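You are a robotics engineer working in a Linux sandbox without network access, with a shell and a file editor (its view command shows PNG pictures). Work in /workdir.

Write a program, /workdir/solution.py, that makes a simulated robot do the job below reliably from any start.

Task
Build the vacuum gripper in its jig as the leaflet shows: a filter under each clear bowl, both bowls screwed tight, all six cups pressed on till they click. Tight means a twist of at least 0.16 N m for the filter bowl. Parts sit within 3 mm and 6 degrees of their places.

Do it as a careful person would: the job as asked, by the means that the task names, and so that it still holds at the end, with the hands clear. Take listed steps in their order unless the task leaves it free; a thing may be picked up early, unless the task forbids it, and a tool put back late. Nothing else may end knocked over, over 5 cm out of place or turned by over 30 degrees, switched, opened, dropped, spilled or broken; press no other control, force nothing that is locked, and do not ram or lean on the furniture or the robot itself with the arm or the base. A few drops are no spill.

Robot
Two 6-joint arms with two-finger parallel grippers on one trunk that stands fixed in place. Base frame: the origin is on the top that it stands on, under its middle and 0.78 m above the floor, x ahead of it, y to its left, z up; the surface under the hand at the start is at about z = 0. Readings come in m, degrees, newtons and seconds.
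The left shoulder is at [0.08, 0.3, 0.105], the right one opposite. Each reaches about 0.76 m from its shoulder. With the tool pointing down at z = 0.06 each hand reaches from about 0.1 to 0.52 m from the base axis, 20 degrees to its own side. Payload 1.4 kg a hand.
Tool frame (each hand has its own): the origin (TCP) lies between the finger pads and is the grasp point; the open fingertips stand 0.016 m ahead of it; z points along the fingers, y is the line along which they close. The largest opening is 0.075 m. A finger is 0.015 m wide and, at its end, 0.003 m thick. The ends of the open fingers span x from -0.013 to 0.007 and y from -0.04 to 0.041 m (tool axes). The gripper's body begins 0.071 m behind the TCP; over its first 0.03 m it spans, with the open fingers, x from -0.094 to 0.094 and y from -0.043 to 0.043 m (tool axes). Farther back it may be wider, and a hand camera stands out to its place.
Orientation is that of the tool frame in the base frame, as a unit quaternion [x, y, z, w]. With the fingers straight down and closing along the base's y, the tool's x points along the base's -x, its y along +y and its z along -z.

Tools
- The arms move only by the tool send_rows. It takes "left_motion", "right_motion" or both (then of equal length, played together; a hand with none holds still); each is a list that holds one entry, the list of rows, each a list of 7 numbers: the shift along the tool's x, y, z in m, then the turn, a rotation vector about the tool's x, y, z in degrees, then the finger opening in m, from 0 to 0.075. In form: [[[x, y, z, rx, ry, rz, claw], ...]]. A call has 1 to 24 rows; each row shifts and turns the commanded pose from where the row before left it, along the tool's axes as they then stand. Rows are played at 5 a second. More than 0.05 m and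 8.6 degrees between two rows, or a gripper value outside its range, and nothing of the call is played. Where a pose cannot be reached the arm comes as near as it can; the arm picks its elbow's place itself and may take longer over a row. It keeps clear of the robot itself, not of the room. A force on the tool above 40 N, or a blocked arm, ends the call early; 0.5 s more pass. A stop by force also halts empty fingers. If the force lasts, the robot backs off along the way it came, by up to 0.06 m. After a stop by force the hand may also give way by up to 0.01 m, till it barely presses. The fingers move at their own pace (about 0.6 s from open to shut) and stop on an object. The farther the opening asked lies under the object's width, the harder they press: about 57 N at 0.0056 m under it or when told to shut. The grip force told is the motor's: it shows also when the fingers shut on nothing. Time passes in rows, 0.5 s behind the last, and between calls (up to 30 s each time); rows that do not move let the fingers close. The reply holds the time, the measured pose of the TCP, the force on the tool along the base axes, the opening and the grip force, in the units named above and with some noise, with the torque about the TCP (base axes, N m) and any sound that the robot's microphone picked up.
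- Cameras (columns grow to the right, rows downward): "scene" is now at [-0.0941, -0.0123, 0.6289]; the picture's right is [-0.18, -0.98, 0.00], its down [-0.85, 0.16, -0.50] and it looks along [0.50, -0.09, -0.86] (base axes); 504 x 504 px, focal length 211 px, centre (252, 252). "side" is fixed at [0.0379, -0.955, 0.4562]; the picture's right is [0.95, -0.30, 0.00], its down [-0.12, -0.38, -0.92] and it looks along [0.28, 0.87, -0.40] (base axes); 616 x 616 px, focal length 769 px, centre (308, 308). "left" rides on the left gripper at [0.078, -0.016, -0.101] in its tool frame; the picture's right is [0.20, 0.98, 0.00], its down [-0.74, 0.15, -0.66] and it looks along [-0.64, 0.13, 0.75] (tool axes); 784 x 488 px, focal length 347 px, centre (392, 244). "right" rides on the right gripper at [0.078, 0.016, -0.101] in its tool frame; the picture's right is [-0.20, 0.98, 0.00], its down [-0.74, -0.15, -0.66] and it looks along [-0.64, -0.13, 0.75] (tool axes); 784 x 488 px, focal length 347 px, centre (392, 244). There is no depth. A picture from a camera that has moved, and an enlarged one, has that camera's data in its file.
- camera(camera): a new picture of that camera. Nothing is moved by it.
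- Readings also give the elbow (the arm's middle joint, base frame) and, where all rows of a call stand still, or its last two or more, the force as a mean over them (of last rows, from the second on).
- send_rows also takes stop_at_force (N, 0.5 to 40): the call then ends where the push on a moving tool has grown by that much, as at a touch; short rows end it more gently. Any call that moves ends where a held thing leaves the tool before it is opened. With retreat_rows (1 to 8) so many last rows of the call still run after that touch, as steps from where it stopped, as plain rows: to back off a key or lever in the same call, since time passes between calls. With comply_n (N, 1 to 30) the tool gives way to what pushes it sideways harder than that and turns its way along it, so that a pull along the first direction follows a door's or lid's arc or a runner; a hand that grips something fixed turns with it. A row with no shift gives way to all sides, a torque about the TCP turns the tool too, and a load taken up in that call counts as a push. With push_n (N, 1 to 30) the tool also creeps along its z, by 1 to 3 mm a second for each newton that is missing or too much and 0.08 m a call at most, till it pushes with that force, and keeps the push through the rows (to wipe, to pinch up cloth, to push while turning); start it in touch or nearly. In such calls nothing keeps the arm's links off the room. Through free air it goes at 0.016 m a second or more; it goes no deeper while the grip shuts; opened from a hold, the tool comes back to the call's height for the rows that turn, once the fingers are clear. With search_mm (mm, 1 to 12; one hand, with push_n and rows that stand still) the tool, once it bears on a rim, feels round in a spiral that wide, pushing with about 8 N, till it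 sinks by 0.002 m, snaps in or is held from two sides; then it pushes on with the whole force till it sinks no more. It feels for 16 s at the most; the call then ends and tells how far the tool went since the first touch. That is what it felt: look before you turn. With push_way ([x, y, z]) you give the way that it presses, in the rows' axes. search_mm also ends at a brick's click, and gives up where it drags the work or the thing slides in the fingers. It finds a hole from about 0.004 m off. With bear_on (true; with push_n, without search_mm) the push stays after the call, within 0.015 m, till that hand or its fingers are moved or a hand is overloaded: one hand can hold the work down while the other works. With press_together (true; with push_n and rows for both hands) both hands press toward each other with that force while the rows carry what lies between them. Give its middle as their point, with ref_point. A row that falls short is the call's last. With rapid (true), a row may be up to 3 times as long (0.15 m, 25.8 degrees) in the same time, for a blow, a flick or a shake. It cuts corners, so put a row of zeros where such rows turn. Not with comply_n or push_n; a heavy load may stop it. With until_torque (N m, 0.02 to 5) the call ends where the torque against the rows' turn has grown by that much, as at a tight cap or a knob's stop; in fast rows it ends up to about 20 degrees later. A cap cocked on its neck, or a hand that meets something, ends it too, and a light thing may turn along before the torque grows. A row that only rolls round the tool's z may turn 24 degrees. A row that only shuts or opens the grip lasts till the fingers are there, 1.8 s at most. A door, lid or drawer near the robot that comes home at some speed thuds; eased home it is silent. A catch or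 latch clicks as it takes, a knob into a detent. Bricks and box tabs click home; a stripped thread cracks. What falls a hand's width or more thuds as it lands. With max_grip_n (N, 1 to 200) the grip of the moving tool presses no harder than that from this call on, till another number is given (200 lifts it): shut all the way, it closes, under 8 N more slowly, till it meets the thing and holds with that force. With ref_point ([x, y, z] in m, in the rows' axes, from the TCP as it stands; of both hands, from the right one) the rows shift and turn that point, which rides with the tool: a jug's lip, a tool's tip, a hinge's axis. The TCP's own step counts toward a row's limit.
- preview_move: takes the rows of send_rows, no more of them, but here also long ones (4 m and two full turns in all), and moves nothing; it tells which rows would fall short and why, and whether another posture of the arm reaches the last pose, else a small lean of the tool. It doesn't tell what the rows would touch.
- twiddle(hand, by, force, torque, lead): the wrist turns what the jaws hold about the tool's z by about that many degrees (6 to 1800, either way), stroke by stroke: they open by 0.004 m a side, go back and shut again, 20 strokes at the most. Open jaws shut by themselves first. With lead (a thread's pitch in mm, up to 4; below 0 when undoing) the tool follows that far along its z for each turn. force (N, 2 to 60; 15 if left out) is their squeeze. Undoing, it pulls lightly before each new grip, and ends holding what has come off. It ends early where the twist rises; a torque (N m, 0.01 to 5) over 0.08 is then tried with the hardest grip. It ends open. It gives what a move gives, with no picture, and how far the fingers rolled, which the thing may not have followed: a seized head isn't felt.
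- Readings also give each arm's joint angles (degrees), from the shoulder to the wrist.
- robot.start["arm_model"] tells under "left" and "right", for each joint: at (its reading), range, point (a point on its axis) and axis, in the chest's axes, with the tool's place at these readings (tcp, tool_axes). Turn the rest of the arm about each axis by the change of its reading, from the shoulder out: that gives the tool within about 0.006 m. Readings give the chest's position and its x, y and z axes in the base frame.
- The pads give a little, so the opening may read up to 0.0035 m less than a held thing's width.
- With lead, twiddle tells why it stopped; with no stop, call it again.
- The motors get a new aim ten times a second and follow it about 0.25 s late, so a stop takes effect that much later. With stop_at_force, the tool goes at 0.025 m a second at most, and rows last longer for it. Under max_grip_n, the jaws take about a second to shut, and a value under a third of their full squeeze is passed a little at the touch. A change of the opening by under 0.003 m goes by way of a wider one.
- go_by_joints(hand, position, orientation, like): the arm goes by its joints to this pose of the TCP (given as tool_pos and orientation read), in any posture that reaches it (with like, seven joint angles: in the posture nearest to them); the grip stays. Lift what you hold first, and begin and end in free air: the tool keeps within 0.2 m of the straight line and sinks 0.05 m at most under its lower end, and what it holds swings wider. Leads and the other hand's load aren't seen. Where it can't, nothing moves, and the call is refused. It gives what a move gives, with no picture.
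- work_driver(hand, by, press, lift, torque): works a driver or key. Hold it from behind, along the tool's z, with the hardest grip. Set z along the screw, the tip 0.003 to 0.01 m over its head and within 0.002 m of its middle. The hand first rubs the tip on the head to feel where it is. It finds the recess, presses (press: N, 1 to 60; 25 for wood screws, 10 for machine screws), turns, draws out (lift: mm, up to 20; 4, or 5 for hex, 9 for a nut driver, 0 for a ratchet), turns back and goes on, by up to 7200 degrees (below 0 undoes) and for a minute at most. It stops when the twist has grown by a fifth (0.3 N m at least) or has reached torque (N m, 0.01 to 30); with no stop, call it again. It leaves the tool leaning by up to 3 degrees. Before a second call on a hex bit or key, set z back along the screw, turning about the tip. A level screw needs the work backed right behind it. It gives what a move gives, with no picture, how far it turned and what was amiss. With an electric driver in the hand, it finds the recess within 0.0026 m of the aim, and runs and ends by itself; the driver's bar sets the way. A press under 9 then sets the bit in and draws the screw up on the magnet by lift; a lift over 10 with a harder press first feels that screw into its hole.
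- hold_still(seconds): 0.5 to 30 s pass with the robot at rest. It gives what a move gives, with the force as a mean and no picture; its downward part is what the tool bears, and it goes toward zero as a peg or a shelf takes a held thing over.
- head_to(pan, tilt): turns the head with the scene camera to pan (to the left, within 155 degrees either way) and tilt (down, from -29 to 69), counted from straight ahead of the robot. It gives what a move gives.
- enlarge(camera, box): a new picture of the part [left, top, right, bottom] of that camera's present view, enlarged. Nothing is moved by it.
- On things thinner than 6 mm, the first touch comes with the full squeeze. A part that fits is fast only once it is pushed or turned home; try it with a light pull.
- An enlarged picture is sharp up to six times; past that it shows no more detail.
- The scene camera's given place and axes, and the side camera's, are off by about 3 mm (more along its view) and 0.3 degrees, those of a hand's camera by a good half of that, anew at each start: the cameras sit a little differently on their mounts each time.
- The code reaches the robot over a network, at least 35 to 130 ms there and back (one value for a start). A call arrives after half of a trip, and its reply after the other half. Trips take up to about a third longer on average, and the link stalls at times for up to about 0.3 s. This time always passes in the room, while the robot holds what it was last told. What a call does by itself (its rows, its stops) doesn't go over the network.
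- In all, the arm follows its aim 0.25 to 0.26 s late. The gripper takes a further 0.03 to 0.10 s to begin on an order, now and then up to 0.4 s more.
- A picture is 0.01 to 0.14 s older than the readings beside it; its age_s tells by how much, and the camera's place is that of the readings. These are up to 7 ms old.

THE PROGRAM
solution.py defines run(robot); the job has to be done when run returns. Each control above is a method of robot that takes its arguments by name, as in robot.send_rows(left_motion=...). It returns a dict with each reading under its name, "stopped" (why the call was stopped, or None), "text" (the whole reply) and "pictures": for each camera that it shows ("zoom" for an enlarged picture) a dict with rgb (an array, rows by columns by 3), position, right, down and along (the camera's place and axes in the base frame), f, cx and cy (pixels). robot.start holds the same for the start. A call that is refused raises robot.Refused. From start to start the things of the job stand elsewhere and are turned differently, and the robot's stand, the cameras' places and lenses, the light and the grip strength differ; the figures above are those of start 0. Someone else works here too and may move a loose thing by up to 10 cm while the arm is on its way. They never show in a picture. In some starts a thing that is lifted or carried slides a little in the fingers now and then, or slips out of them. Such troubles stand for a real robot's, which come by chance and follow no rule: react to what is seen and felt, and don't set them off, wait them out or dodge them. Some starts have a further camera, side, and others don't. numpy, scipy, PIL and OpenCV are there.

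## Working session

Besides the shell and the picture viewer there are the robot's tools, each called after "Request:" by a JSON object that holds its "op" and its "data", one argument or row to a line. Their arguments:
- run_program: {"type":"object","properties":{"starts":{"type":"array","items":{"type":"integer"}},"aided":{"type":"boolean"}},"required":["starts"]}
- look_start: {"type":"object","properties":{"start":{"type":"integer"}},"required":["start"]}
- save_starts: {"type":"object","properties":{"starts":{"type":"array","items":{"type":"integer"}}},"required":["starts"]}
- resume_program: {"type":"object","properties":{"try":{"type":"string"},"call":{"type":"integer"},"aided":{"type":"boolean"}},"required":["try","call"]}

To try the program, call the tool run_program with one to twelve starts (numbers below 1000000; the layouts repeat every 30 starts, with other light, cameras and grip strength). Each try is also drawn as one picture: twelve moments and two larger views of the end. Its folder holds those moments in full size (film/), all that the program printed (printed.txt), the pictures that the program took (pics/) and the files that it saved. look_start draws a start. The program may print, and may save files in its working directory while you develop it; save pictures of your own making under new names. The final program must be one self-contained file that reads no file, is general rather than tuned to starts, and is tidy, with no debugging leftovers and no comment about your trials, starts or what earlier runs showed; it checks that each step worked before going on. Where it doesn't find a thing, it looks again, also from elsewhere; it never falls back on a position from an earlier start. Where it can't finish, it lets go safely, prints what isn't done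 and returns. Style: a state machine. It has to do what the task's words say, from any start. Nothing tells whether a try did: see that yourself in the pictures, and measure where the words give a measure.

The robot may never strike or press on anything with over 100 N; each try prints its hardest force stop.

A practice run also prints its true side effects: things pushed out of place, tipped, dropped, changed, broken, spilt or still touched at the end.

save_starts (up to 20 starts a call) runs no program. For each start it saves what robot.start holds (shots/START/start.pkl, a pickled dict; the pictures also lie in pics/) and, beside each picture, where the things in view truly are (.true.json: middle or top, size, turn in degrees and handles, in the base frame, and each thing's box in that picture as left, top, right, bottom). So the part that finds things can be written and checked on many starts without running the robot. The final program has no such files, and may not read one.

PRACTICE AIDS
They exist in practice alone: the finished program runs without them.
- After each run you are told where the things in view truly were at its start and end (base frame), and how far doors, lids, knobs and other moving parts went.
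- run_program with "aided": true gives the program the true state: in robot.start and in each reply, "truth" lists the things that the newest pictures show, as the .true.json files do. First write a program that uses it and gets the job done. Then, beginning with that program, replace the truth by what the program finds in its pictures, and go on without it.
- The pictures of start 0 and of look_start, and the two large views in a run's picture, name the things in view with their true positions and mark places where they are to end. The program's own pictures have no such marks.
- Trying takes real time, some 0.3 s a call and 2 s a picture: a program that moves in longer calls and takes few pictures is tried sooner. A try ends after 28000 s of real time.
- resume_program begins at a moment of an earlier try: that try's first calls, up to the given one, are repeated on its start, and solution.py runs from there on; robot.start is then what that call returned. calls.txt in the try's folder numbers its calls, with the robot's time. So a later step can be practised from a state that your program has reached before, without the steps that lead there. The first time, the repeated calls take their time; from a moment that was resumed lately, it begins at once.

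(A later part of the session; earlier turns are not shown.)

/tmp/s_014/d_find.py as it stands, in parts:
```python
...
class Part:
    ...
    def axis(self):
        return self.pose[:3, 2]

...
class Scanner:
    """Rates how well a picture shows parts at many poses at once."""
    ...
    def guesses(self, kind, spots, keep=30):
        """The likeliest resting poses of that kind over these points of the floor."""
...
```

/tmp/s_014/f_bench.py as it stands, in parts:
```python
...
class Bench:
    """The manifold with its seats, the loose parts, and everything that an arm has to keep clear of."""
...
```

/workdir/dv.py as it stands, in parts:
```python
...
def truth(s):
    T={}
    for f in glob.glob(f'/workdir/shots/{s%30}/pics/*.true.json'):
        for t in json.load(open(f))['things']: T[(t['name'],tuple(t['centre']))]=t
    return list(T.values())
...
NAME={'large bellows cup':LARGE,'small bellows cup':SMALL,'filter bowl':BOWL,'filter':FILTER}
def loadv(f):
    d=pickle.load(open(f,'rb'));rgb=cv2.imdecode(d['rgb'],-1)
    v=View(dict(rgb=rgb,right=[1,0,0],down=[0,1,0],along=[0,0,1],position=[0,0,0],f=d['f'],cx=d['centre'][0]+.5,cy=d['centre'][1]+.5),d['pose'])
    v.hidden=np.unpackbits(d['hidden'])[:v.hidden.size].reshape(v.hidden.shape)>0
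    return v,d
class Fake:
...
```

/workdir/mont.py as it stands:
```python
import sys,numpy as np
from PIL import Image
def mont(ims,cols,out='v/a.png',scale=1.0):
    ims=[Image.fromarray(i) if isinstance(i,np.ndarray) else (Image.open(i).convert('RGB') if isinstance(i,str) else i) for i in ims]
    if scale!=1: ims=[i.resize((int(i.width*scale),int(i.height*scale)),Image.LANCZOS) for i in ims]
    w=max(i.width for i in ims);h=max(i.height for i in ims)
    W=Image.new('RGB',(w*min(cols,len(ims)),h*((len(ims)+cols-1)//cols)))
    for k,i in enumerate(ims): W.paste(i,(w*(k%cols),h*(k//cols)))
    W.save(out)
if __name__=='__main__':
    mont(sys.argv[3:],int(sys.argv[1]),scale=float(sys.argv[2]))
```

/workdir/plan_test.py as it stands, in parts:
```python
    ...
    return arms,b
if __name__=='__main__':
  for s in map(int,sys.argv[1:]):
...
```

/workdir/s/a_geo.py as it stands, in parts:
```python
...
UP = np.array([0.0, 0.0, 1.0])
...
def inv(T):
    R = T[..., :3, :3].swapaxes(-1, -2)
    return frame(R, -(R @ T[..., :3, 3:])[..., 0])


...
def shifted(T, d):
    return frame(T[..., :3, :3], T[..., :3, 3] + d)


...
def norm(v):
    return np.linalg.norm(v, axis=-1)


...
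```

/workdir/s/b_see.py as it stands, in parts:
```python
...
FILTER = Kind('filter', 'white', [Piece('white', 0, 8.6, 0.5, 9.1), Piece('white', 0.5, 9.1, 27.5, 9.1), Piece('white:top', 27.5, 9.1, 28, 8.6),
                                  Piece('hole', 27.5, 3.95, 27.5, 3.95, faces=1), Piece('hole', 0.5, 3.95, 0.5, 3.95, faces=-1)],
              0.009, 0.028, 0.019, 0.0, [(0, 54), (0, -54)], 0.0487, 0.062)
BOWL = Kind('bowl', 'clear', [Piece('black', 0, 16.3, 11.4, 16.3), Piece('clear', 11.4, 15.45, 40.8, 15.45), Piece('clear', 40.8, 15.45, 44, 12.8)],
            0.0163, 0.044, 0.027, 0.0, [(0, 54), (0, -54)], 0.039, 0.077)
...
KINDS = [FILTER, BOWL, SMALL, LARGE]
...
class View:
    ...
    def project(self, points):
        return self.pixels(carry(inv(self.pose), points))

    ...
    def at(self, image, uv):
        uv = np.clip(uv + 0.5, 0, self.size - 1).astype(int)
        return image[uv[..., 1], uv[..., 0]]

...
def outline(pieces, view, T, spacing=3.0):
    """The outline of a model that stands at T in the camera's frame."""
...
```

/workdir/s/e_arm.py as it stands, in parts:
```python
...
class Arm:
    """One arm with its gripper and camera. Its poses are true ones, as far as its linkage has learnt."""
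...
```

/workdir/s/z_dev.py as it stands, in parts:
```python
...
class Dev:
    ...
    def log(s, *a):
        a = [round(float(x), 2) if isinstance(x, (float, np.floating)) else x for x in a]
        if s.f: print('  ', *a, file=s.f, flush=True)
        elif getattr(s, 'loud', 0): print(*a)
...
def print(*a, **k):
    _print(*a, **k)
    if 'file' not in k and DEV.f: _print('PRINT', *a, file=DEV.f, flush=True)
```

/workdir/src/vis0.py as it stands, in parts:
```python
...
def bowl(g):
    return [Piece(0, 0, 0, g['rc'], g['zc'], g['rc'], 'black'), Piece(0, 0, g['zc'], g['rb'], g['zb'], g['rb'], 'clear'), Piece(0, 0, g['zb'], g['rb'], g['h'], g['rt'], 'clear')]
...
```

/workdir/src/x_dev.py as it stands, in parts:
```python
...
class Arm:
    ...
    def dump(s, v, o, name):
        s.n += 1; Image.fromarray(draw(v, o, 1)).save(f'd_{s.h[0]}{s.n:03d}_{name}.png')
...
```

View /workdir/v/a.png

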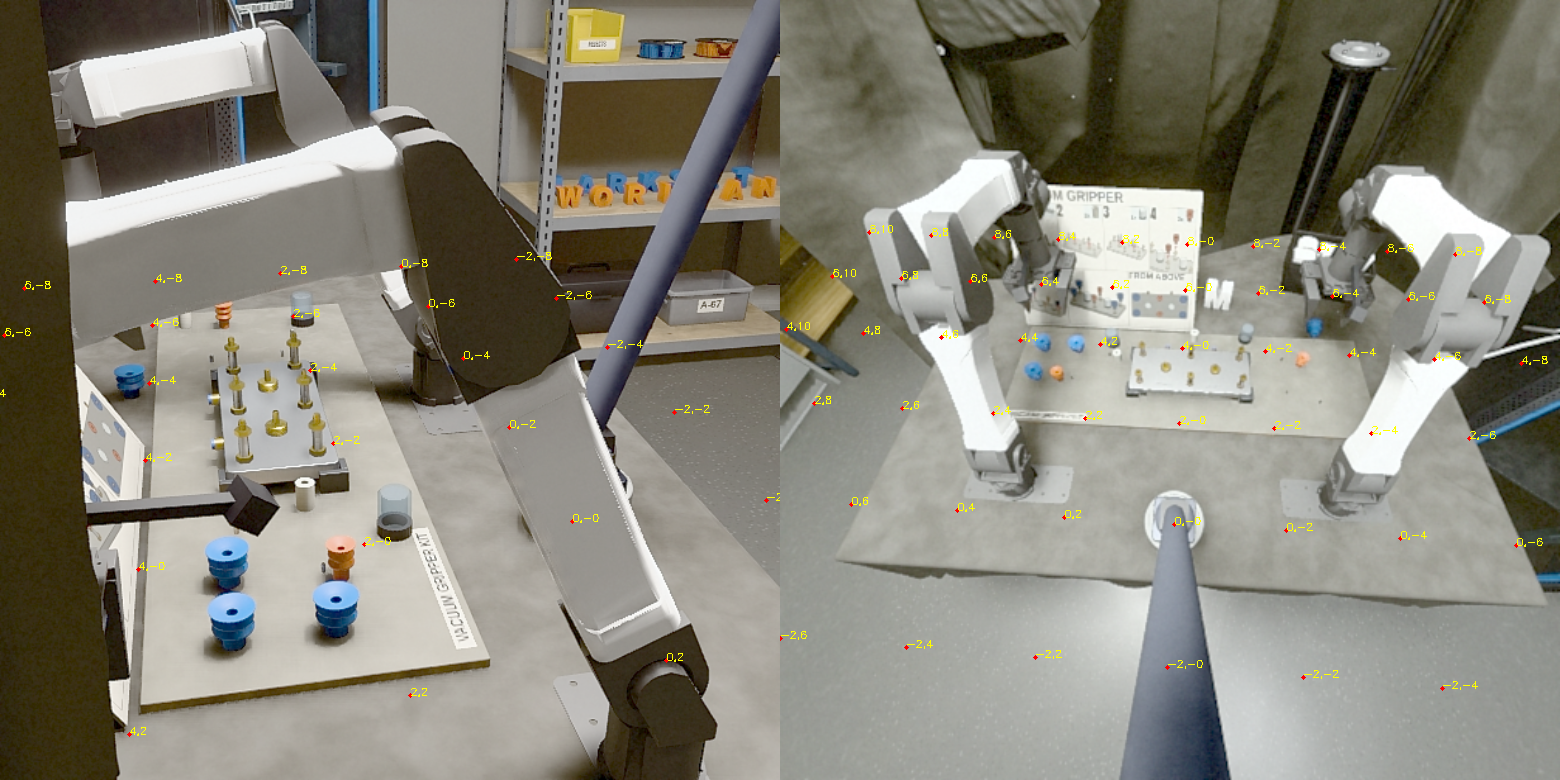

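```bash
cd /workdir && for s in 61 62 64 65 66; do echo "--- $s"; grep -E 'scan|part (filter|bowl)' runs/018_start$s/log.txt | head -8 | cut -c1-170; done; python - <<'E'
exec(open('/workdir/dv.py').read())
mont([f'runs/018_start{s}/d{n:03d}_scan.jpg' for s,n in ((62,4),(62,5),(66,4),(66,5),(64,4),(65,5))],3)
E
```

```text
--- 61
   scan d003 l0.82 l0.80 l0.76 s0.74 f0.59 f0.46
   scan d004 l0.78 l0.77 f0.71 f0.66 f0.56 b0.54 b0.52 f0.49 f0.51
   scan d005 l0.79 f0.71 b0.69 b0.54 b0.54 f0.50 f0.48
   scan d006 s0.78 f0.71 l0.71 f0.57
   part filter 0.71 [ 283.24 -340.96   23.  ] [0. 0. 1.]
   part filter 0.71 [206.45   0.84  18.1 ] [-0.05  1.    0.  ]
   part bowl 0.69 [ 390.13 -253.05   16.3 ] [ 0.89 -0.45  0.  ]
   part bowl 0.54 [ 498.25 -152.09   16.3 ] [-0.17 -0.99  0.  ]
--- 62
   scan d003 l0.80 l0.79 l0.75 s0.70
   scan d004 b0.76 f0.69 f0.58 b0.53 f0.50 l0.50
   scan d005 s0.79 l0.78 b0.72 f0.64 f0.51 f0.46 f0.50
   scan d006 l0.80 s0.78 b0.73 f0.71 f0.49
   part bowl 0.76 [176.21 -33.46  31.  ] [0. 0. 1.]
   part bowl 0.73 [ 364.16 -385.74   25.3 ] [ 0.75 -0.66  0.  ]
   part filter 0.71 [ 190.5  -379.31   23.  ] [0. 0. 1.]
   part filter 0.69 [209.39  53.4   18.1 ] [-0.02  1.    0.  ]
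--- 64
   scan d003 l0.78 l0.75 l0.73 s0.70 b0.67 f0.63 f0.62 f0.56 f0.51 f0.47 f0.45 b0.46
   scan d004 b0.68 b0.64 f0.63 f0.63 f0.59 b0.53 f0.51 f0.52 f0.50 f0.45
   scan d005 s0.73 l0.67 b0.66 f0.53 f0.52 f0.52
   scan d006 
   part bowl 0.68 [392.89 171.09  31.  ] [0. 0. 1.]
   part bowl 0.66 [ 427.17 -146.08   31.  ] [0. 0. 1.]
   part filter 0.63 [252.96 108.72  18.1 ] [-0.05  1.    0.  ]
   part filter 0.63 [346.88 152.3   23.  ] [0. 0. 1.]
--- 65
   scan d003 l0.78 l0.77 l0.74 s0.73 f0.61 f0.45 f0.53 f0.47 f0.48 f0.46
   scan d004 l0.76 b0.72 f0.72 s0.71 f0.70 s0.70 f0.61 f0.58 f0.57 b0.55 b0.54 f0.54 l0.49
   scan d005 l0.78 s0.76 f0.72 f0.63 b0.61 b0.60 b0.54 f0.51 f0.48
   scan d006 f0.58 f0.56 b0.51 f0.47 f0.45
   part bowl 0.72 [208.6   29.89  31.  ] [0. 0. 1.]
   part filter 0.72 [ 443.22 -147.03   14.  ] [0. 0. 1.]
   part filter 0.7 [259.39   7.22  18.1 ] [0.02 1.   0.  ]
   part bowl 0.61 [ 518.74 -363.33   22.  ] [0. 0. 1.]
--- 66
   scan d003 l0.79 l0.77 l0.75 s0.72 b0.62 f0.55 f0.52
   scan d004 l0.80 l0.74 f0.70 s0.68 b0.67 f0.61 f0.55 b0.52 f0.48 b0.49
   scan d005 s0.76 f0.76 l0.74 b0.53 b0.52 f0.50 f0.47
   scan d006 s0.76 b0.70 f0.69 f0.57
   part filter 0.76 [ 360.37 -430.42   23.  ] [0. 0. 1.]
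   part filter 0.7 [209.33   3.81  18.1 ] [-0.  1.  0.]
   part bowl 0.7 [ 294.56 -468.12   31.  ] [0. 0. 1.]
   part bowl 0.67 [365.36  89.03  31.  ] [0. 0. 1.]
```

View /workdir/v/a.png

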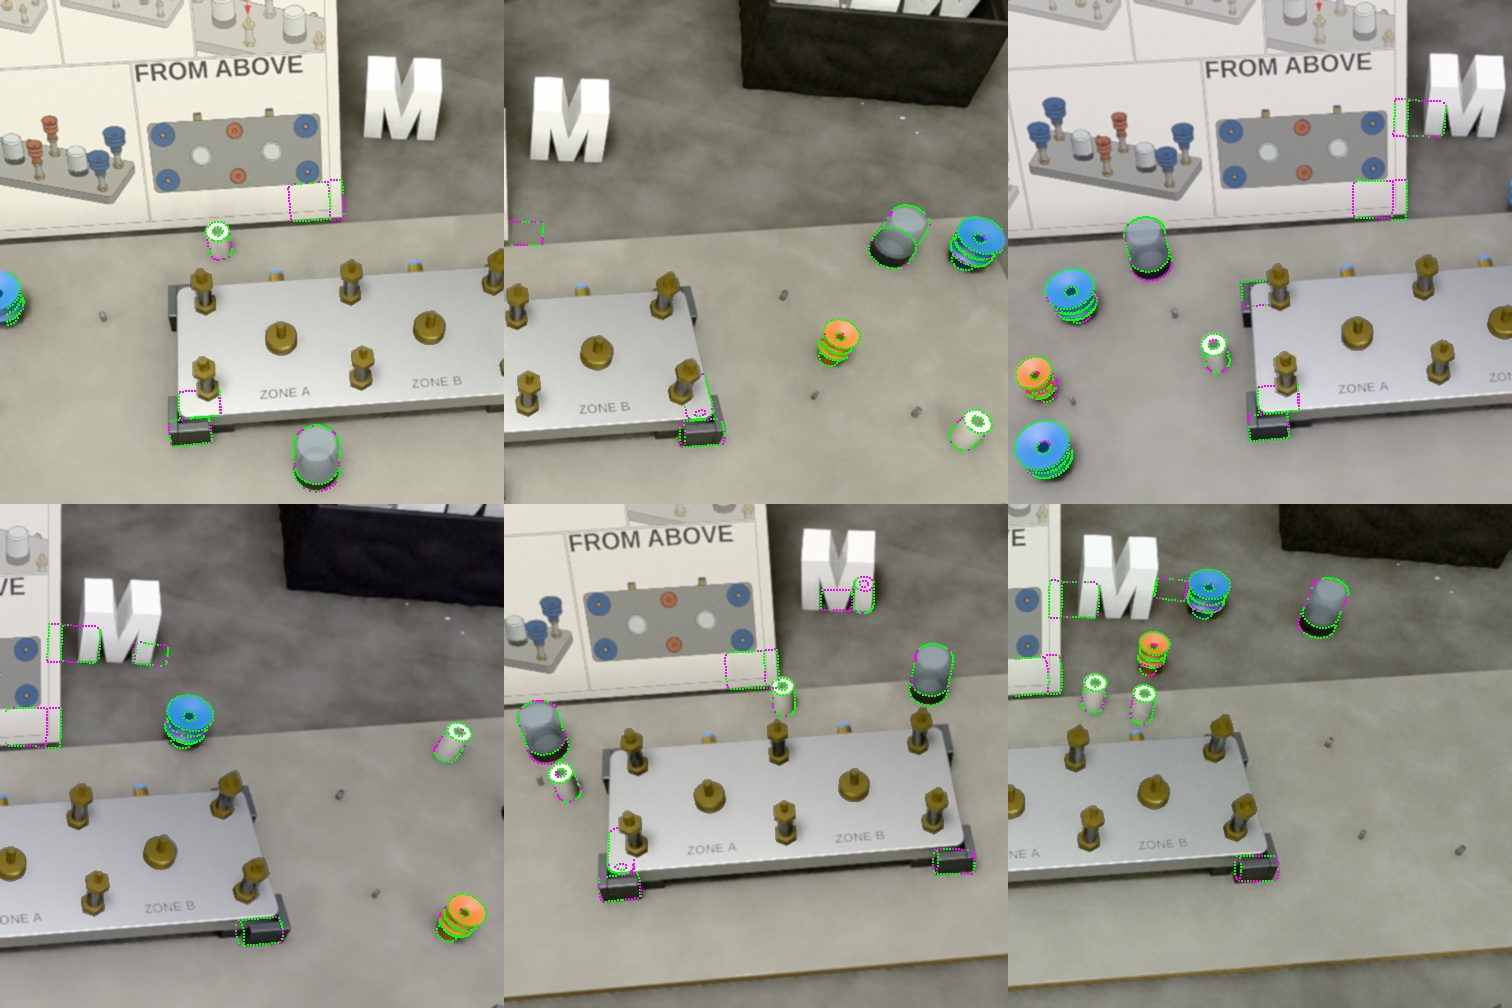

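```bash
cd /workdir && ls runs/013_start35 | head -20; grep -c . runs/018_start6[1-9]/log.txt; cat > cand.py <<'E'
exec(open('/workdir/dv.py').read())
import re
def true_parts(s):
    out=[]
    for t in truth(s):
        if t['name'] in NAME and all(norm(np.array(t['centre'])-c)>.005 for _,c,_ in out): out.append((NAME[t['name']],np.array(t['centre']),t['tilt']))
    return out
def setup(d):
    s=int(d.split('start')[-1]);r=Fake(s);arms=[Arm(r,h) for h in('left','right')]
    _,L=loadv(glob.glob(d+'/d001_loc.pkl')[0]);ov,_=loadv(glob.glob(d+'/d002_room.pkl')[0])
    return s,Bench(L['found'],ov,arms)
if __name__=='__main__':
    rows=[]
    for d in sorted(glob.glob('runs/01[348]_*')):
        if not glob.glob(d+'/d006_scan.pkl'): continue
        s,b=setup(d);T=true_parts(s)
        for n in (3,4,5,6):
            f=f'{d}/d{n:03d}_scan.pkl';v,_=loadv(f);sc=Scanner(v)
            for k in (FILTER,BOWL):
                got=[]
                for p in sorted(sc.guesses(k,b.spots),key=lambda p:-p.score):
                    if any(norm(p.centre-o.centre)<.008 and p.axis@o.axis>.9 for o in got): continue
                    got.append(p)
                    near=[t for t in T if t[0] is k and norm(t[1]-p.centre)<.014]
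                    lab=0 if not near else 2 if (near[0][2]<30)==(p.axis[2]>.9) else 1
                    rows.append((f,KINDS.index(k),p.pose,p.score,lab))
        print(d,len(rows),flush=True)
    pickle.dump(rows,open('cand.pkl','wb'))
E
python cand.py
```

```text
calls.txt
film
film.png
pics
printed.txt
solution.py
runs/018_start61/log.txt:499
runs/018_start62/log.txt:556
runs/018_start63/log.txt:819
runs/018_start64/log.txt:618
runs/018_start65/log.txt:835
runs/018_start66/log.txt:543
runs/018_start67/log.txt:450
runs/018_start68/log.txt:15
runs/018_start69/log.txt:452
runs/014_start30 53
runs/018_start61 101
runs/018_start62 139
runs/018_start63 208
runs/018_start64 273
runs/018_start65 350
runs/018_start66 409
runs/018_start67 452
runs/018_start69 511
```

```bash
cd /workdir && cat > feat.py <<'E'
exec(open('/workdir/dv.py').read())
rows=pickle.load(open('cand.pkl','rb'));V={}
def feats(v,p):
    o=outline(p.kind.pieces,v,inv(v.pose)@p.pose,2.0);g=np.log(v.rgb.mean(2)+10);k=v.f*0.0016/norm(p.centre-v.pose[:3,3])
    i,e=v.at(g,o.uv-k*o.normals),v.at(g,o.uv+k*o.normals);m=np.median(g)
    F={}
    for c in set(o.colours): w=o.colours==c;F[c]=(np.median(i[w])-m,np.mean((i-e)[w]),np.mean((i-e)[w]>0.03),np.percentile(i[w],80)-m,np.percentile(i[w],20)-m)
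    return F
out=[]
for f,k,pose,sc,lab in rows:
    v=V.get(f) or V.setdefault(f,loadv(f)[0]);p=Part(KINDS[k],pose);out.append((k,lab,sc,p.axis[2],feats(v,p),f))
for k,cs in ((0,('white','fold','hole')),(1,('black','clear'))):
    for lab in (2,1,0):
        R=sorted([o for o in out if o[0]==k and o[1]==lab],key=lambda o:-o[2])
        print('kind',k,'label',lab,len(R))
        for o in (R[:3]+R[-9:] if lab==2 else R[:5] if lab==1 else R[:14:2]+[r for r in R if r[3]>.9][:5]): print('  %.2f %4.1f'%(o[2],o[3]),*[f'{c[0]}{np.array(o[4][c])}' for c in cs if c in o[4]],o[5][14:21])
E
python feat.py
```

```text
kind 0 label 2 29
  0.74  1.0 w[ 0.06  0.36  0.97  0.67 -0.03] f[0.71 0.5  1.   0.71 0.7 ] h[-0.14 -0.8   0.   -0.03 -0.15] 66/d005
  0.73  1.0 w[0.43 0.43 0.96 0.97 0.2 ] f[0.96 0.43 1.   0.96 0.95] h[ 0.27 -0.74  0.    0.32  0.09] 30/d006
  0.71  1.0 w[0.52 0.31 0.89 1.09 0.38] f[1.07 0.48 1.   1.08 1.05] h[ 0.28 -0.78  0.    0.33  0.23] 67/d006
  0.65  1.0 w[-0.03  0.32  0.67  0.69 -0.14] f[0.69 0.63 1.   0.7  0.69] h[-0.14 -0.84  0.   -0.1  -0.21] 65/d005
  0.64  1.0 w[0.42 0.25 0.69 1.11 0.27] f[1.12 0.56 1.   1.12 1.11] h[ 0.34 -0.79  0.    0.36  0.27] 69/d006
  0.63  1.0 w[0.16 0.25 0.83 0.71 0.05] f[0.71 0.43 1.   0.71 0.71] h[-0.09 -0.8   0.   -0.05 -0.13] 62/d005
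  0.61  1.0 w[-0.19  0.19  0.51  0.56 -0.51] f[0.56 0.72 1.   0.57 0.56] h[-0.44 -0.99  0.   -0.39 -0.47] 66/d004
  0.59  1.0 w[-0.06  0.25  0.68  0.57 -0.48] f[0.58 0.62 1.   0.58 0.57] h[-0.23 -0.87  0.   -0.21 -0.46] 64/d004
  0.59  1.0 w[-0.15 -0.    0.37  0.58 -0.94] f[0.58 0.77 1.   0.59 0.58] h[-0.39 -1.08  0.   -0.37 -0.63] 64/d004
  0.58  1.0 w[-0.13  0.01  0.42  0.57 -1.12] f[0.58 0.87 1.   0.58 0.58] h[-0.37 -1.06  0.   -0.35 -0.69] 64/d003
  0.57  1.0 w[-0.17  0.24  0.67  0.47 -0.28] f[0.48 0.54 1.   0.48 0.47] h[-0.29 -0.77  0.   -0.25 -0.34] 62/d004
  0.55  1.0 w[-0.16  0.3   0.57  0.54 -0.29] f[0.56 0.6  1.   0.57 0.55] h[-0.25 -0.82  0.   -0.21 -0.32] 65/d004
kind 0 label 1 32
  0.58 -0.0 w[0.81 0.56 1.   0.98 0.33] f[0.53 0.02 0.18 0.58 0.46] h[0.53 0.07 0.79 0.57 0.51] 30/d006
  0.58 -0.0 w[ 0.62  0.6   0.87  0.7  -0.04] f[0.18 0.04 0.5  0.24 0.1 ] h[0.17 0.07 0.69 0.2  0.16] 65/d005
  0.55  0.0 w[ 0.45  0.63  0.94  0.55 -0.14] f[ 0.06  0.01  0.22  0.11 -0.01] h[0.03 0.04 0.5  0.05 0.02] 65/d004
  0.55  0.0 w[0.63 0.5  0.97 0.71 0.03] f[0.2  0.03 0.33 0.24 0.13] h[0.18 0.04 0.57 0.2  0.16] 66/d005
  0.54 -0.0 w[0.95 0.4  0.89 1.1  0.39] f[0.59 0.   0.27 0.63 0.53] h[0.57 0.07 0.71 0.58 0.54] 61/d006
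kind 0 label 0 257
  0.72  0.0 w[-1.47 -0.83  0.15 -0.48 -1.78] 66/d004
  0.71  0.0 w[-0.99 -0.45  0.38 -0.53 -1.68] f[-0.39  0.59  0.57 -0.3  -0.55] 63/d004
  0.66 -0.0 w[-1.33 -0.67  0.16 -0.45 -1.62] 67/d004
  0.64 -0.0 w[-1.4  -0.6   0.25 -0.61 -1.75] 65/d004
  0.61  0.0 w[-1.32 -0.56  0.19 -0.53 -1.42] f[-0.28  0.59  0.83 -0.23 -0.32] 30/d004
  0.61  0.0 w[0.49 0.07 0.46 0.81 0.36] 63/d003
  0.60 -0.0 w[0.43 0.11 0.44 0.64 0.36] 65/d003
  0.49  1.0 w[ 0.66  0.29  0.69  0.7  -0.54] f[-0.8  -0.26  0.   -0.75 -0.84] h[-1.08 -0.37  0.31 -1.02 -1.12] 65/d005
  0.46  1.0 w[0.2  0.84 0.82 0.44 0.09] f[0.5  0.22 0.8  0.51 0.5 ] h[0.56 0.01 0.42 0.57 0.55] 65/d005
  0.46  1.0 w[0.23 0.97 0.86 0.49 0.09] f[0.49 0.16 0.8  0.52 0.49] h[0.56 0.01 0.23 0.56 0.55] 67/d005
  0.46  1.0 w[ 0.53  0.3   0.66  0.56 -0.68] f[-0.78 -0.12  0.   -0.67 -0.83] h[-1.12 -0.21  0.31 -1.05 -1.15] 65/d004
  0.46  1.0 w[0.28 0.84 0.77 0.49 0.04] f[0.5  0.16 0.8  0.51 0.48] h[0.55 0.   0.25 0.55 0.54] 69/d005
kind 1 label 2 28
  0.76  1.0 b[-1.56 -1.22  0.   -1.21 -1.81] c[-0.09  0.15  0.45  0.15 -0.39] 63/d005
  0.76  1.0 b[-1.63 -1.5   0.   -1.4  -1.9 ] c[-0.13  0.3   0.7  -0.05 -0.56] 62/d005
  0.75  1.0 b[-1.59 -1.34  0.   -1.14 -1.7 ] c[-0.29  0.31  0.59 -0.09 -0.48] 62/d004
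  0.66  1.0 b[-1.55 -1.62  0.   -1.27 -1.7 ] c[-0.05  0.29  0.79  0.21 -0.3 ] 63/d006
  0.65  1.0 b[-1.84 -1.56  0.   -1.59 -2.01] c[-0.36  0.22  0.64 -0.19 -0.74] 64/d004
  0.65  1.0 b[-2.21 -1.43  0.   -1.98 -2.27] c[-0.52  0.4   0.86 -0.25 -0.83] 67/d004
  0.65  1.0 b[-1.73 -1.6   0.   -1.37 -1.94] c[-0.14  0.11  0.41  0.09 -0.55] 69/d005
  0.64  1.0 b[-1.35 -1.41  0.   -1.22 -1.49] c[ 0.2   0.19  0.62  0.35 -0.19] 30/d006
  0.64  1.0 b[-1.69 -1.38  0.   -1.42 -1.79] c[-0.11  0.18  0.6   0.06 -0.48] 30/d005
  0.61  1.0 b[-1.91 -1.34  0.   -1.82 -2.04] c[-0.36  0.31  0.7  -0.14 -0.61] 65/d005
  0.60  1.0 b[-1.54 -1.51  0.   -1.46 -1.72] c[-0.04  0.09  0.3   0.28 -0.45] 66/d003
  0.48  1.0 b[-1.69 -1.04  0.09 -1.6  -1.76] c[ 0.21  0.3   0.97  0.25 -0.17] 65/d006
kind 1 label 1 100
  0.73 -0.0 b[-0.95 -0.92  0.   -0.23 -1.81] c[-0.08  0.2   0.68 -0.01 -0.17] 62/d005
  0.72 -0.0 b[-0.52 -0.92  0.    0.14 -1.55] c[0.28 0.21 0.7  0.31 0.18] 62/d006
  0.68 -1.0 b[-0.26 -0.11  0.27 -0.06 -0.5 ] c[-1.8  -1.36  0.   -0.58 -2.07] 69/d004
  0.67 -0.0 b[-0.92 -0.9   0.   -0.23 -1.89] c[-0.1   0.2   0.91 -0.01 -0.33] 61/d005
  0.65 -0.0 b[-0.61 -0.97  0.    0.12 -1.56] c[0.31 0.09 0.59 0.41 0.2 ] 66/d006
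kind 1 label 0 65
  0.69 -0.0 b[-1.06 -0.98  0.   -0.24 -2.06] c[-0.06  0.24  0.95  0.   -0.29] 61/d005
  0.62 -0.0 b[-0.75 -0.94  0.   -0.18 -1.74] c[ 0.1   0.16  0.71  0.14 -0.07] 64/d005
  0.60 -0.0 b[-0.89 -0.73  0.06 -0.18 -1.95] c[-0.14  0.21  0.89 -0.09 -0.37] 63/d005
  0.57 -0.1 b[ 0.29  0.13  0.34  0.38 -0.56] c[ 0.49  0.66  0.73  0.53 -0.03] 65/d005
  0.56  0.0 b[0.34 0.53 0.38 0.42 0.18] c[ 0.08  0.69  0.51  0.43 -0.95] 61/d004
  0.56  0.0 b[0.25 0.69 0.79 0.43 0.  ] c[0.35 0.46 0.72 0.42 0.27] 30/d004
  0.54 -0.0 b[0.12 0.8  0.85 0.32 0.05] c[0.27 0.57 0.72 0.33 0.18] 67/d004
```

```bash
cd /workdir && grep -n -E 'turn|== screw|PRINT|sits' runs/018_start63/log.txt | cut -c1-130 | sed -n 5,60p
```

```text
154:   sits [ 0.13 -0.61  8.31] 0.77
157:   turn 50 5.61 [ 0.59 -0.35  4.78] 0.02 0.51 0.0308
158:   turn -20 5.22 [ 1.32 -1.18  4.08] 0.07 0.39 0.0308
159:   turn -60 5.0 [ 1.35 -1.21  3.48] 0.05 0.11 0.0308
161:   turn 50 4.61 [-0.57 -0.75  3.94] 0.08 0.31 0.0311
162:   turn -20 4.22 [-0.07 -0.76  3.15] 0.06 0.4 0.0308
163:   turn -60 4.0 [ 0.69 -0.61  2.74] 0.07 0.03 0.0308
165:   turn 50 3.61 [ 0.16 -0.19  3.16] 0.03 0.52 0.0308
166:   turn -20 3.22 [ 1.05 -1.31  2.39] -0.01 0.47 0.0308
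167:   turn -60 3.0 [ 1.1  -1.58  1.7 ] 0.04 -0.01 0.0308
169:   turn 50 2.61 [ 0.24 -0.73  3.23] 0.03 0.72 0.0308
170:   turn -20 2.22 [ 0.41 -0.81  2.44] 0.05 0.27 0.0308
171:   turn -60 2.0 [ 0.73 -0.85  1.84] 0.05 -0.06 0.0308
173:   turn 50 1.61 [-0.41 -0.32  1.72] 0.05 0.52 0.0308
174:   turn -20 1.22 [ 0.63 -1.12  0.91] 0.05 0.37 0.0308
175:   turn -60 1.0 [ 0.91 -1.11  0.02] 0.09 0.22 0.0308
177:   turn 50 0.61 [ 0.01 -0.78 -0.87] 0.07 0.5 0.0308
178:   turn -6 0.3 [ 0.44 -0.71 -1.05] 0.1 0.14 0.0308
179:   turn -14 0.26 [ 0.41 -0.89 -1.31] 0.04 0.18 0.0308
180:   turn -22 0.21 [ 0.34 -1.   -1.44] 0.01 0.32 0.0308
181:   turn -29 0.17 [ 0.5  -1.26 -1.57] 0.07 0.31 0.0308
182:   turn -37 0.13 [ 0.57 -1.27 -1.6 ] 0.07 0.69 0.0305
183:   turn -45 0.08 [ 0.44 -1.04 -1.89] 0.12 0.64 0.0305
184:   turn -53 0.04 [ 0.32 -1.1  -1.99] 0.18 1.03 0.0305
185:   turn -57 0.02 [ 0.4  -1.36 -2.02] 0.31 1.51 0.0305
186:   turn -60 -0.0 [ 0.48 -1.24 -2.04] 0.3 1.48 0.0305
188:   turn 116 -0.02 [-0.04 -1.07 -1.28] 0.23 2.27 0.0305
189:   turn 112 -0.04 [-0.14 -1.2  -1.23] 0.31 1.98 0.0302
190:   turn 108 -0.07 [ 0.09 -1.32 -1.42] 0.5 3.7 0.0302
193:   sits [-0.24 -0.69  2.39] 0.6
194:PRINT screw: the bowl is stiff before it is down
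212:== screw right t=373.0 real=334 cpu=21
217:   sits [ 0.35 -0.64  2.18] 0.55
221:PRINT screw: the right arm was stopped: stopped in row 4 (right hand): the torque grew by the amount asked; the commanded pose
239:== screw right t=409.6 real=366 cpu=27
244:   sits [ 0.23 -0.83  3.06] 0.7
248:PRINT screw: the right arm was stopped: stopped in row 4 (right hand): the torque grew by the amount asked; the commanded pose
266:== screw right t=445.8 real=400 cpu=32
271:   sits [ 0.25 -0.66  2.3 ] 0.76
275:PRINT screw: the right arm was stopped: stopped in row 4 (right hand): the torque grew by the amount asked; the commanded pose
293:== screw right t=483.0 real=435 cpu=38
298:   sits [ 0.22 -0.81  2.54] 0.53
302:PRINT screw: the right arm was stopped: stopped in row 4 (right hand): the torque grew by the amount asked; the commanded pose
320:== screw right t=519.2 real=468 cpu=45
325:   sits [ 0.21 -0.76  2.35] 0.55
329:PRINT screw: the right arm was stopped: stopped in row 4 (right hand): the torque grew by the amount asked; the commanded pose
347:== screw right t=555.8 real=503 cpu=51
352:   sits [ 0.26 -0.67  2.21] 0.61
356:PRINT screw: the right arm was stopped: stopped in row 4 (right hand): the torque grew by the amount asked; the commanded pose
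374:== screw right t=592.5 real=535 cpu=57
379:   sits [ 0.12 -0.7   2.35] 0.63
383:PRINT screw: the right arm was stopped: stopped in row 4 (right hand): the torque grew by the amount asked; the commanded pose
401:== screw right t=629.1 real=567 cpu=63
406:   sits [ 0.21 -0.71  2.51] 0.58
410:PRINT screw: the right arm was stopped: stopped in row 4 (right hand): the torque grew by the amount asked; the commanded pose
428:== screw right t=665.6 real=596 cpu=68
```

```bash
cd /workdir && for s in 61 64 65 67 69; do echo "-- $s"; awk '/== screw/{n=0;mx=0} /^   turn/{n++; l[n]=$2" "$3" m="$(NF-2)" lag="$(NF-1); if($3>1.2 && $(NF-2)>mx) mx=$(NF-2)} /== choose/{if(n){print n, "max free",mx, "|", l[n-4],"|", l[n-3],"|",l[n-2],"|",l[n-1],"|",l[n]}; n=0}' runs/018_start$s/log.txt; done; grep -h '^   lag' runs/018_start6[1479]/log.txt | awk 'NR%12==0'
```

```text
-- 61
26 max free 0.12 | -45 0.08 m=0.16 lag=1.39 | -53 0.04 m=0.27 lag=1.63 | -57 0.02 m=0.24 lag=2.47 | -60 -0.0 m=0.25 lag=2.41 | 116 -0.02 m=0.34 lag=2.05
26 max free 0.08 | -30 0.08 m=0.23 lag=1.67 | -34 0.06 m=0.19 lag=1.59 | -38 0.04 m=0.23 lag=2.0 | -42 0.02 m=0.3 lag=1.92 | -45 -0.0 m=0.32 lag=2.14
-- 64
25 max free 0.08 | -22 0.13 m=0.03 lag=0.79 | -30 0.08 m=0.1 lag=1.49 | -38 0.04 m=0.27 lag=1.3 | -42 0.02 m=0.27 lag=1.77 | -45 -0.0 m=0.32 lag=1.91
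24 max free 0.09 | -104 0.17 m=0.07 lag=-0.43 | -112 0.13 m=0.05 lag=-0.73 | -120 0.08 m=0.16 lag=-0.82 | -128 0.04 m=0.22 lag=-1.34 | -132 0.02 m=0.33 lag=-1.44
-- 65
24 max free 0.11 | -29 0.17 m=0.08 lag=0.49 | -37 0.13 m=0.2 lag=0.83 | -41 0.1 m=0.17 lag=1.01 | -49 0.06 m=0.3 lag=1.86 | -53 0.04 m=0.37 lag=1.68
24 max free 0.09 | -14 0.17 m=0.02 lag=1.06 | -22 0.13 m=0.16 lag=1.07 | -30 0.08 m=0.15 lag=1.44 | -38 0.04 m=0.31 lag=1.92 | -42 0.02 m=0.35 lag=2.08
-- 67
25 max free 0.09 | -22 0.13 m=0.15 lag=0.58 | -30 0.08 m=0.27 lag=1.42 | -34 0.06 m=0.27 lag=1.18 | -38 0.04 m=0.28 lag=1.75 | -42 0.02 m=0.34 lag=1.77
38 max free 0.1 | -128 -0.46 m=0.25 lag=-1.69 | -132 -0.48 m=0.29 lag=-1.56 | -135 -0.5 m=0.26 lag=-1.72 | 41 -0.52 m=0.32 lag=-2.0 | 37 -0.54 m=0.7 lag=-3.93
-- 69
29 max free 0.11 | 127 -0.04 m=0.17 lag=1.02 | 123 -0.07 m=0.26 lag=1.72 | 119 -0.09 m=0.26 lag=2.41 | 115 -0.11 m=0.29 lag=1.7 | 111 -0.13 m=0.45 lag=3.05
25 max free 0.09 | -22 0.13 m=0.11 lag=0.79 | -30 0.08 m=0.26 lag=1.48 | -34 0.06 m=0.31 lag=1.81 | -38 0.04 m=0.28 lag=1.95 | -42 0.02 m=0.34 lag=1.45
   lag [ 0.27  0.53 -0.42  0.03  0.41  0.31]
   lag [ 0.01  0.1   0.41  0.12 -0.18 -0.2 ]
   lag [-0.22 -0.18 -0.2   0.28 -0.15 -0.27]
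   lag [ 0.06 -0.31  0.39  0.1   0.1  -0.2 ]
   lag [-0.12  0.72 -0.96  0.12 -0.02  0.6 ]
   lag [-0.02  0.59 -0.28  0.07  0.36 -0.1 ]
   lag [ 0.18  0.59 -0.34 -0.39  0.12 -0.08]
   lag [-0.25 -0.45  0.57 -0.51  0.34 -0.5 ]
   lag [ 0.21  0.15 -0.12 -0.11  0.06  0.03]
   lag [-0.37  0.36  0.38 -0.34 -0.11 -0.35]
   lag [-0.2   0.79 -0.41  0.08 -0.17  0.08]
   lag [ 0.16  0.97 -0.87  0.56 -0.18 -0.03]
   lag [-0.02  0.11  0.69 -0.31  0.22  0.4 ]
```

```bash
cd /workdir && cat > st.py <<'E'
import re,glob,sys,numpy as np
np.set_printoptions(precision=2,suppress=True,linewidth=200)
def vec(s): return np.array(s.split(),float)
S={};L={};N={}
for f in sorted(glob.glob(f'runs/{sys.argv[1]}*/log.txt')):
    st=None;row={};tries=[];last=None
    for l in open(f):
        if l.startswith('=='):
            if st=='mount' and last is not None: L.setdefault(kind,[]).append(last);tries.append(kind[0]+str(n))
            st=l.split()[1];n=0;last=None
        m=re.match(r'\s+measure (d\d+) (.*) score',l)
        if m: kind=m[2];d=m[1]
        if st=='mount' and l.startswith('   settle'): n+=1
        m=re.match(r'\s+lower \[(.*?)\]',l)
        if m: last=vec(m[1])
        m=re.match(r'\s+sits \[(.*?)\] (\S+)',l)
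        if m:
            v=vec(m[1]);k=kind+(' up' if kind=='bowl' and v[2]>4 else '')
            S.setdefault(k,[]).append(np.r_[v,float(m[2])]);row.setdefault(k,[]).append(v[2])
    print(f[5:16],' '.join(tries),{k[:1]+k[4:7]:round(float(np.mean(v)),1) for k,v in row.items()})
for k,v in S.items(): print('sits',k,len(v),np.mean(v,0),np.std(v,0))
for k,v in L.items(): print('lowered',k,len(v),np.mean(v,0),np.std(v,0),np.abs(v).max(0))
E
python st.py 018; python - <<'E'
exec(open('/workdir/dv.py').read())
import re
fs=[]
for s in (63,61,64,69):
    t=open(f'runs/018_start{s}/log.txt').read()
    m=re.findall(r'measure (d\d+) bowl.*\n\s+sits \[.*?(\S+)\] ',t);d=[a for a,z in m if float(z)<4][0]
    v,D=loadv(glob.glob(f'runs/018_start{s}/{d}*.pkl')[0]);p=Part(BOWL,D['found']);c=v.project(p.centre).astype(int);x0,y0=max(c[0]-125,0),max(c[1]-180,0)
    im=cv2.resize((255*(v.raw[y0:y0+360,x0:x0+250]/255)**.6).astype(np.uint8),None,fx=1.6,fy=1.6,interpolation=cv2.INTER_CUBIC);fs.append(im.copy())
    o=outline(BOWL.pieces,v,inv(v.pose)@p.pose,6)
    for uv in np.round((o.uv-[x0,y0]+.5)*1.6-.5).astype(int): cv2.circle(im,tuple(map(int,uv)),1,(0,255,0),-1)
    o=outline(BOWL.pieces,v,inv(v.pose)@shifted(D['prior'],-.003*UP),6)
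    for uv in np.round((o.uv-[x0,y0]+.5)*1.6-.5).astype(int): cv2.circle(im,tuple(map(int,uv)),1,(255,0,0),-1)
    fs.append(im)
mont(fs,4)
E
```

```text
018_start61 f1 f1 b1 b1 s1 s1 l1 l1 l1 l1 {'fer': 0.1, 'b up': 7.7, 'b': 1.3, 'sl c': -0.9, 'le c': 0.0}
018_start62 f1 {'fer': -0.2}
018_start63 f1 f2 b1 {'fer': 0.4, 'b up': 8.0, 'b': 2.4}
018_start64 f1 f1 b1 b1 s1 s1 l1 l1 l1 l1 {'fer': -0.6, 'b up': 7.2, 'b': 1.1, 'sl c': 0.4, 'le c': 0.7}
018_start65 f1 f1 b1 b1 s1 s1 l2 l1 l5 l1 {'fer': -0.1, 'b up': 7.8, 'b': 1.6, 'sl c': -0.9, 'le c': 0.3}
018_start66 f2 {'fer': -0.2}
018_start67 f1 f1 b1 b1 s2 s1 l1 l1 l1 l1 {'fer': -0.2, 'b up': 6.8, 'b': 0.9, 'sl c': -0.3, 'le c': 0.3}
018_start68  {}
018_start69 f1 f1 b1 b1 s1 s1 l1 l1 l1 l3 {'fer': -0.3, 'b up': 7.3, 'b': 1.2, 'sl c': 0.4, 'le c': 0.3}
018_start70  {}
sits filter 14 [ 0.38  0.22 -0.12  0.76] [0.65 0.55 0.45 0.77]
sits bowl up 22 [-0.37 -0.39  7.43  0.96] [0.59 0.65 0.54 0.63]
sits bowl 34 [ 0.11 -0.54  2.05  0.6 ] [0.21 0.31 0.59 0.15]
sits small cup 10 [ 0.84  0.39 -0.26  0.59] [0.88 0.75 0.85 0.42]
sits large cup 20 [ 0.36 -0.01  0.34  0.95] [0.5  0.53 0.52 0.5 ]
lowered filter 14 [ 0.53  0.23 -0.88] [0.66 0.37 0.56] [1.65 1.2  1.58]
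lowered bowl 11 [-0.55  0.03  6.43] [0.48 0.81 0.53] [1.37 1.41 7.32]
lowered small cup 10 [ 0.61  0.2  -0.32] [0.41 0.77 0.34] [1.18 1.53 0.91]
lowered large cup 20 [ 0.11 -0.03  0.16] [0.52 0.42 0.34] [1.23 0.87 0.73]
```

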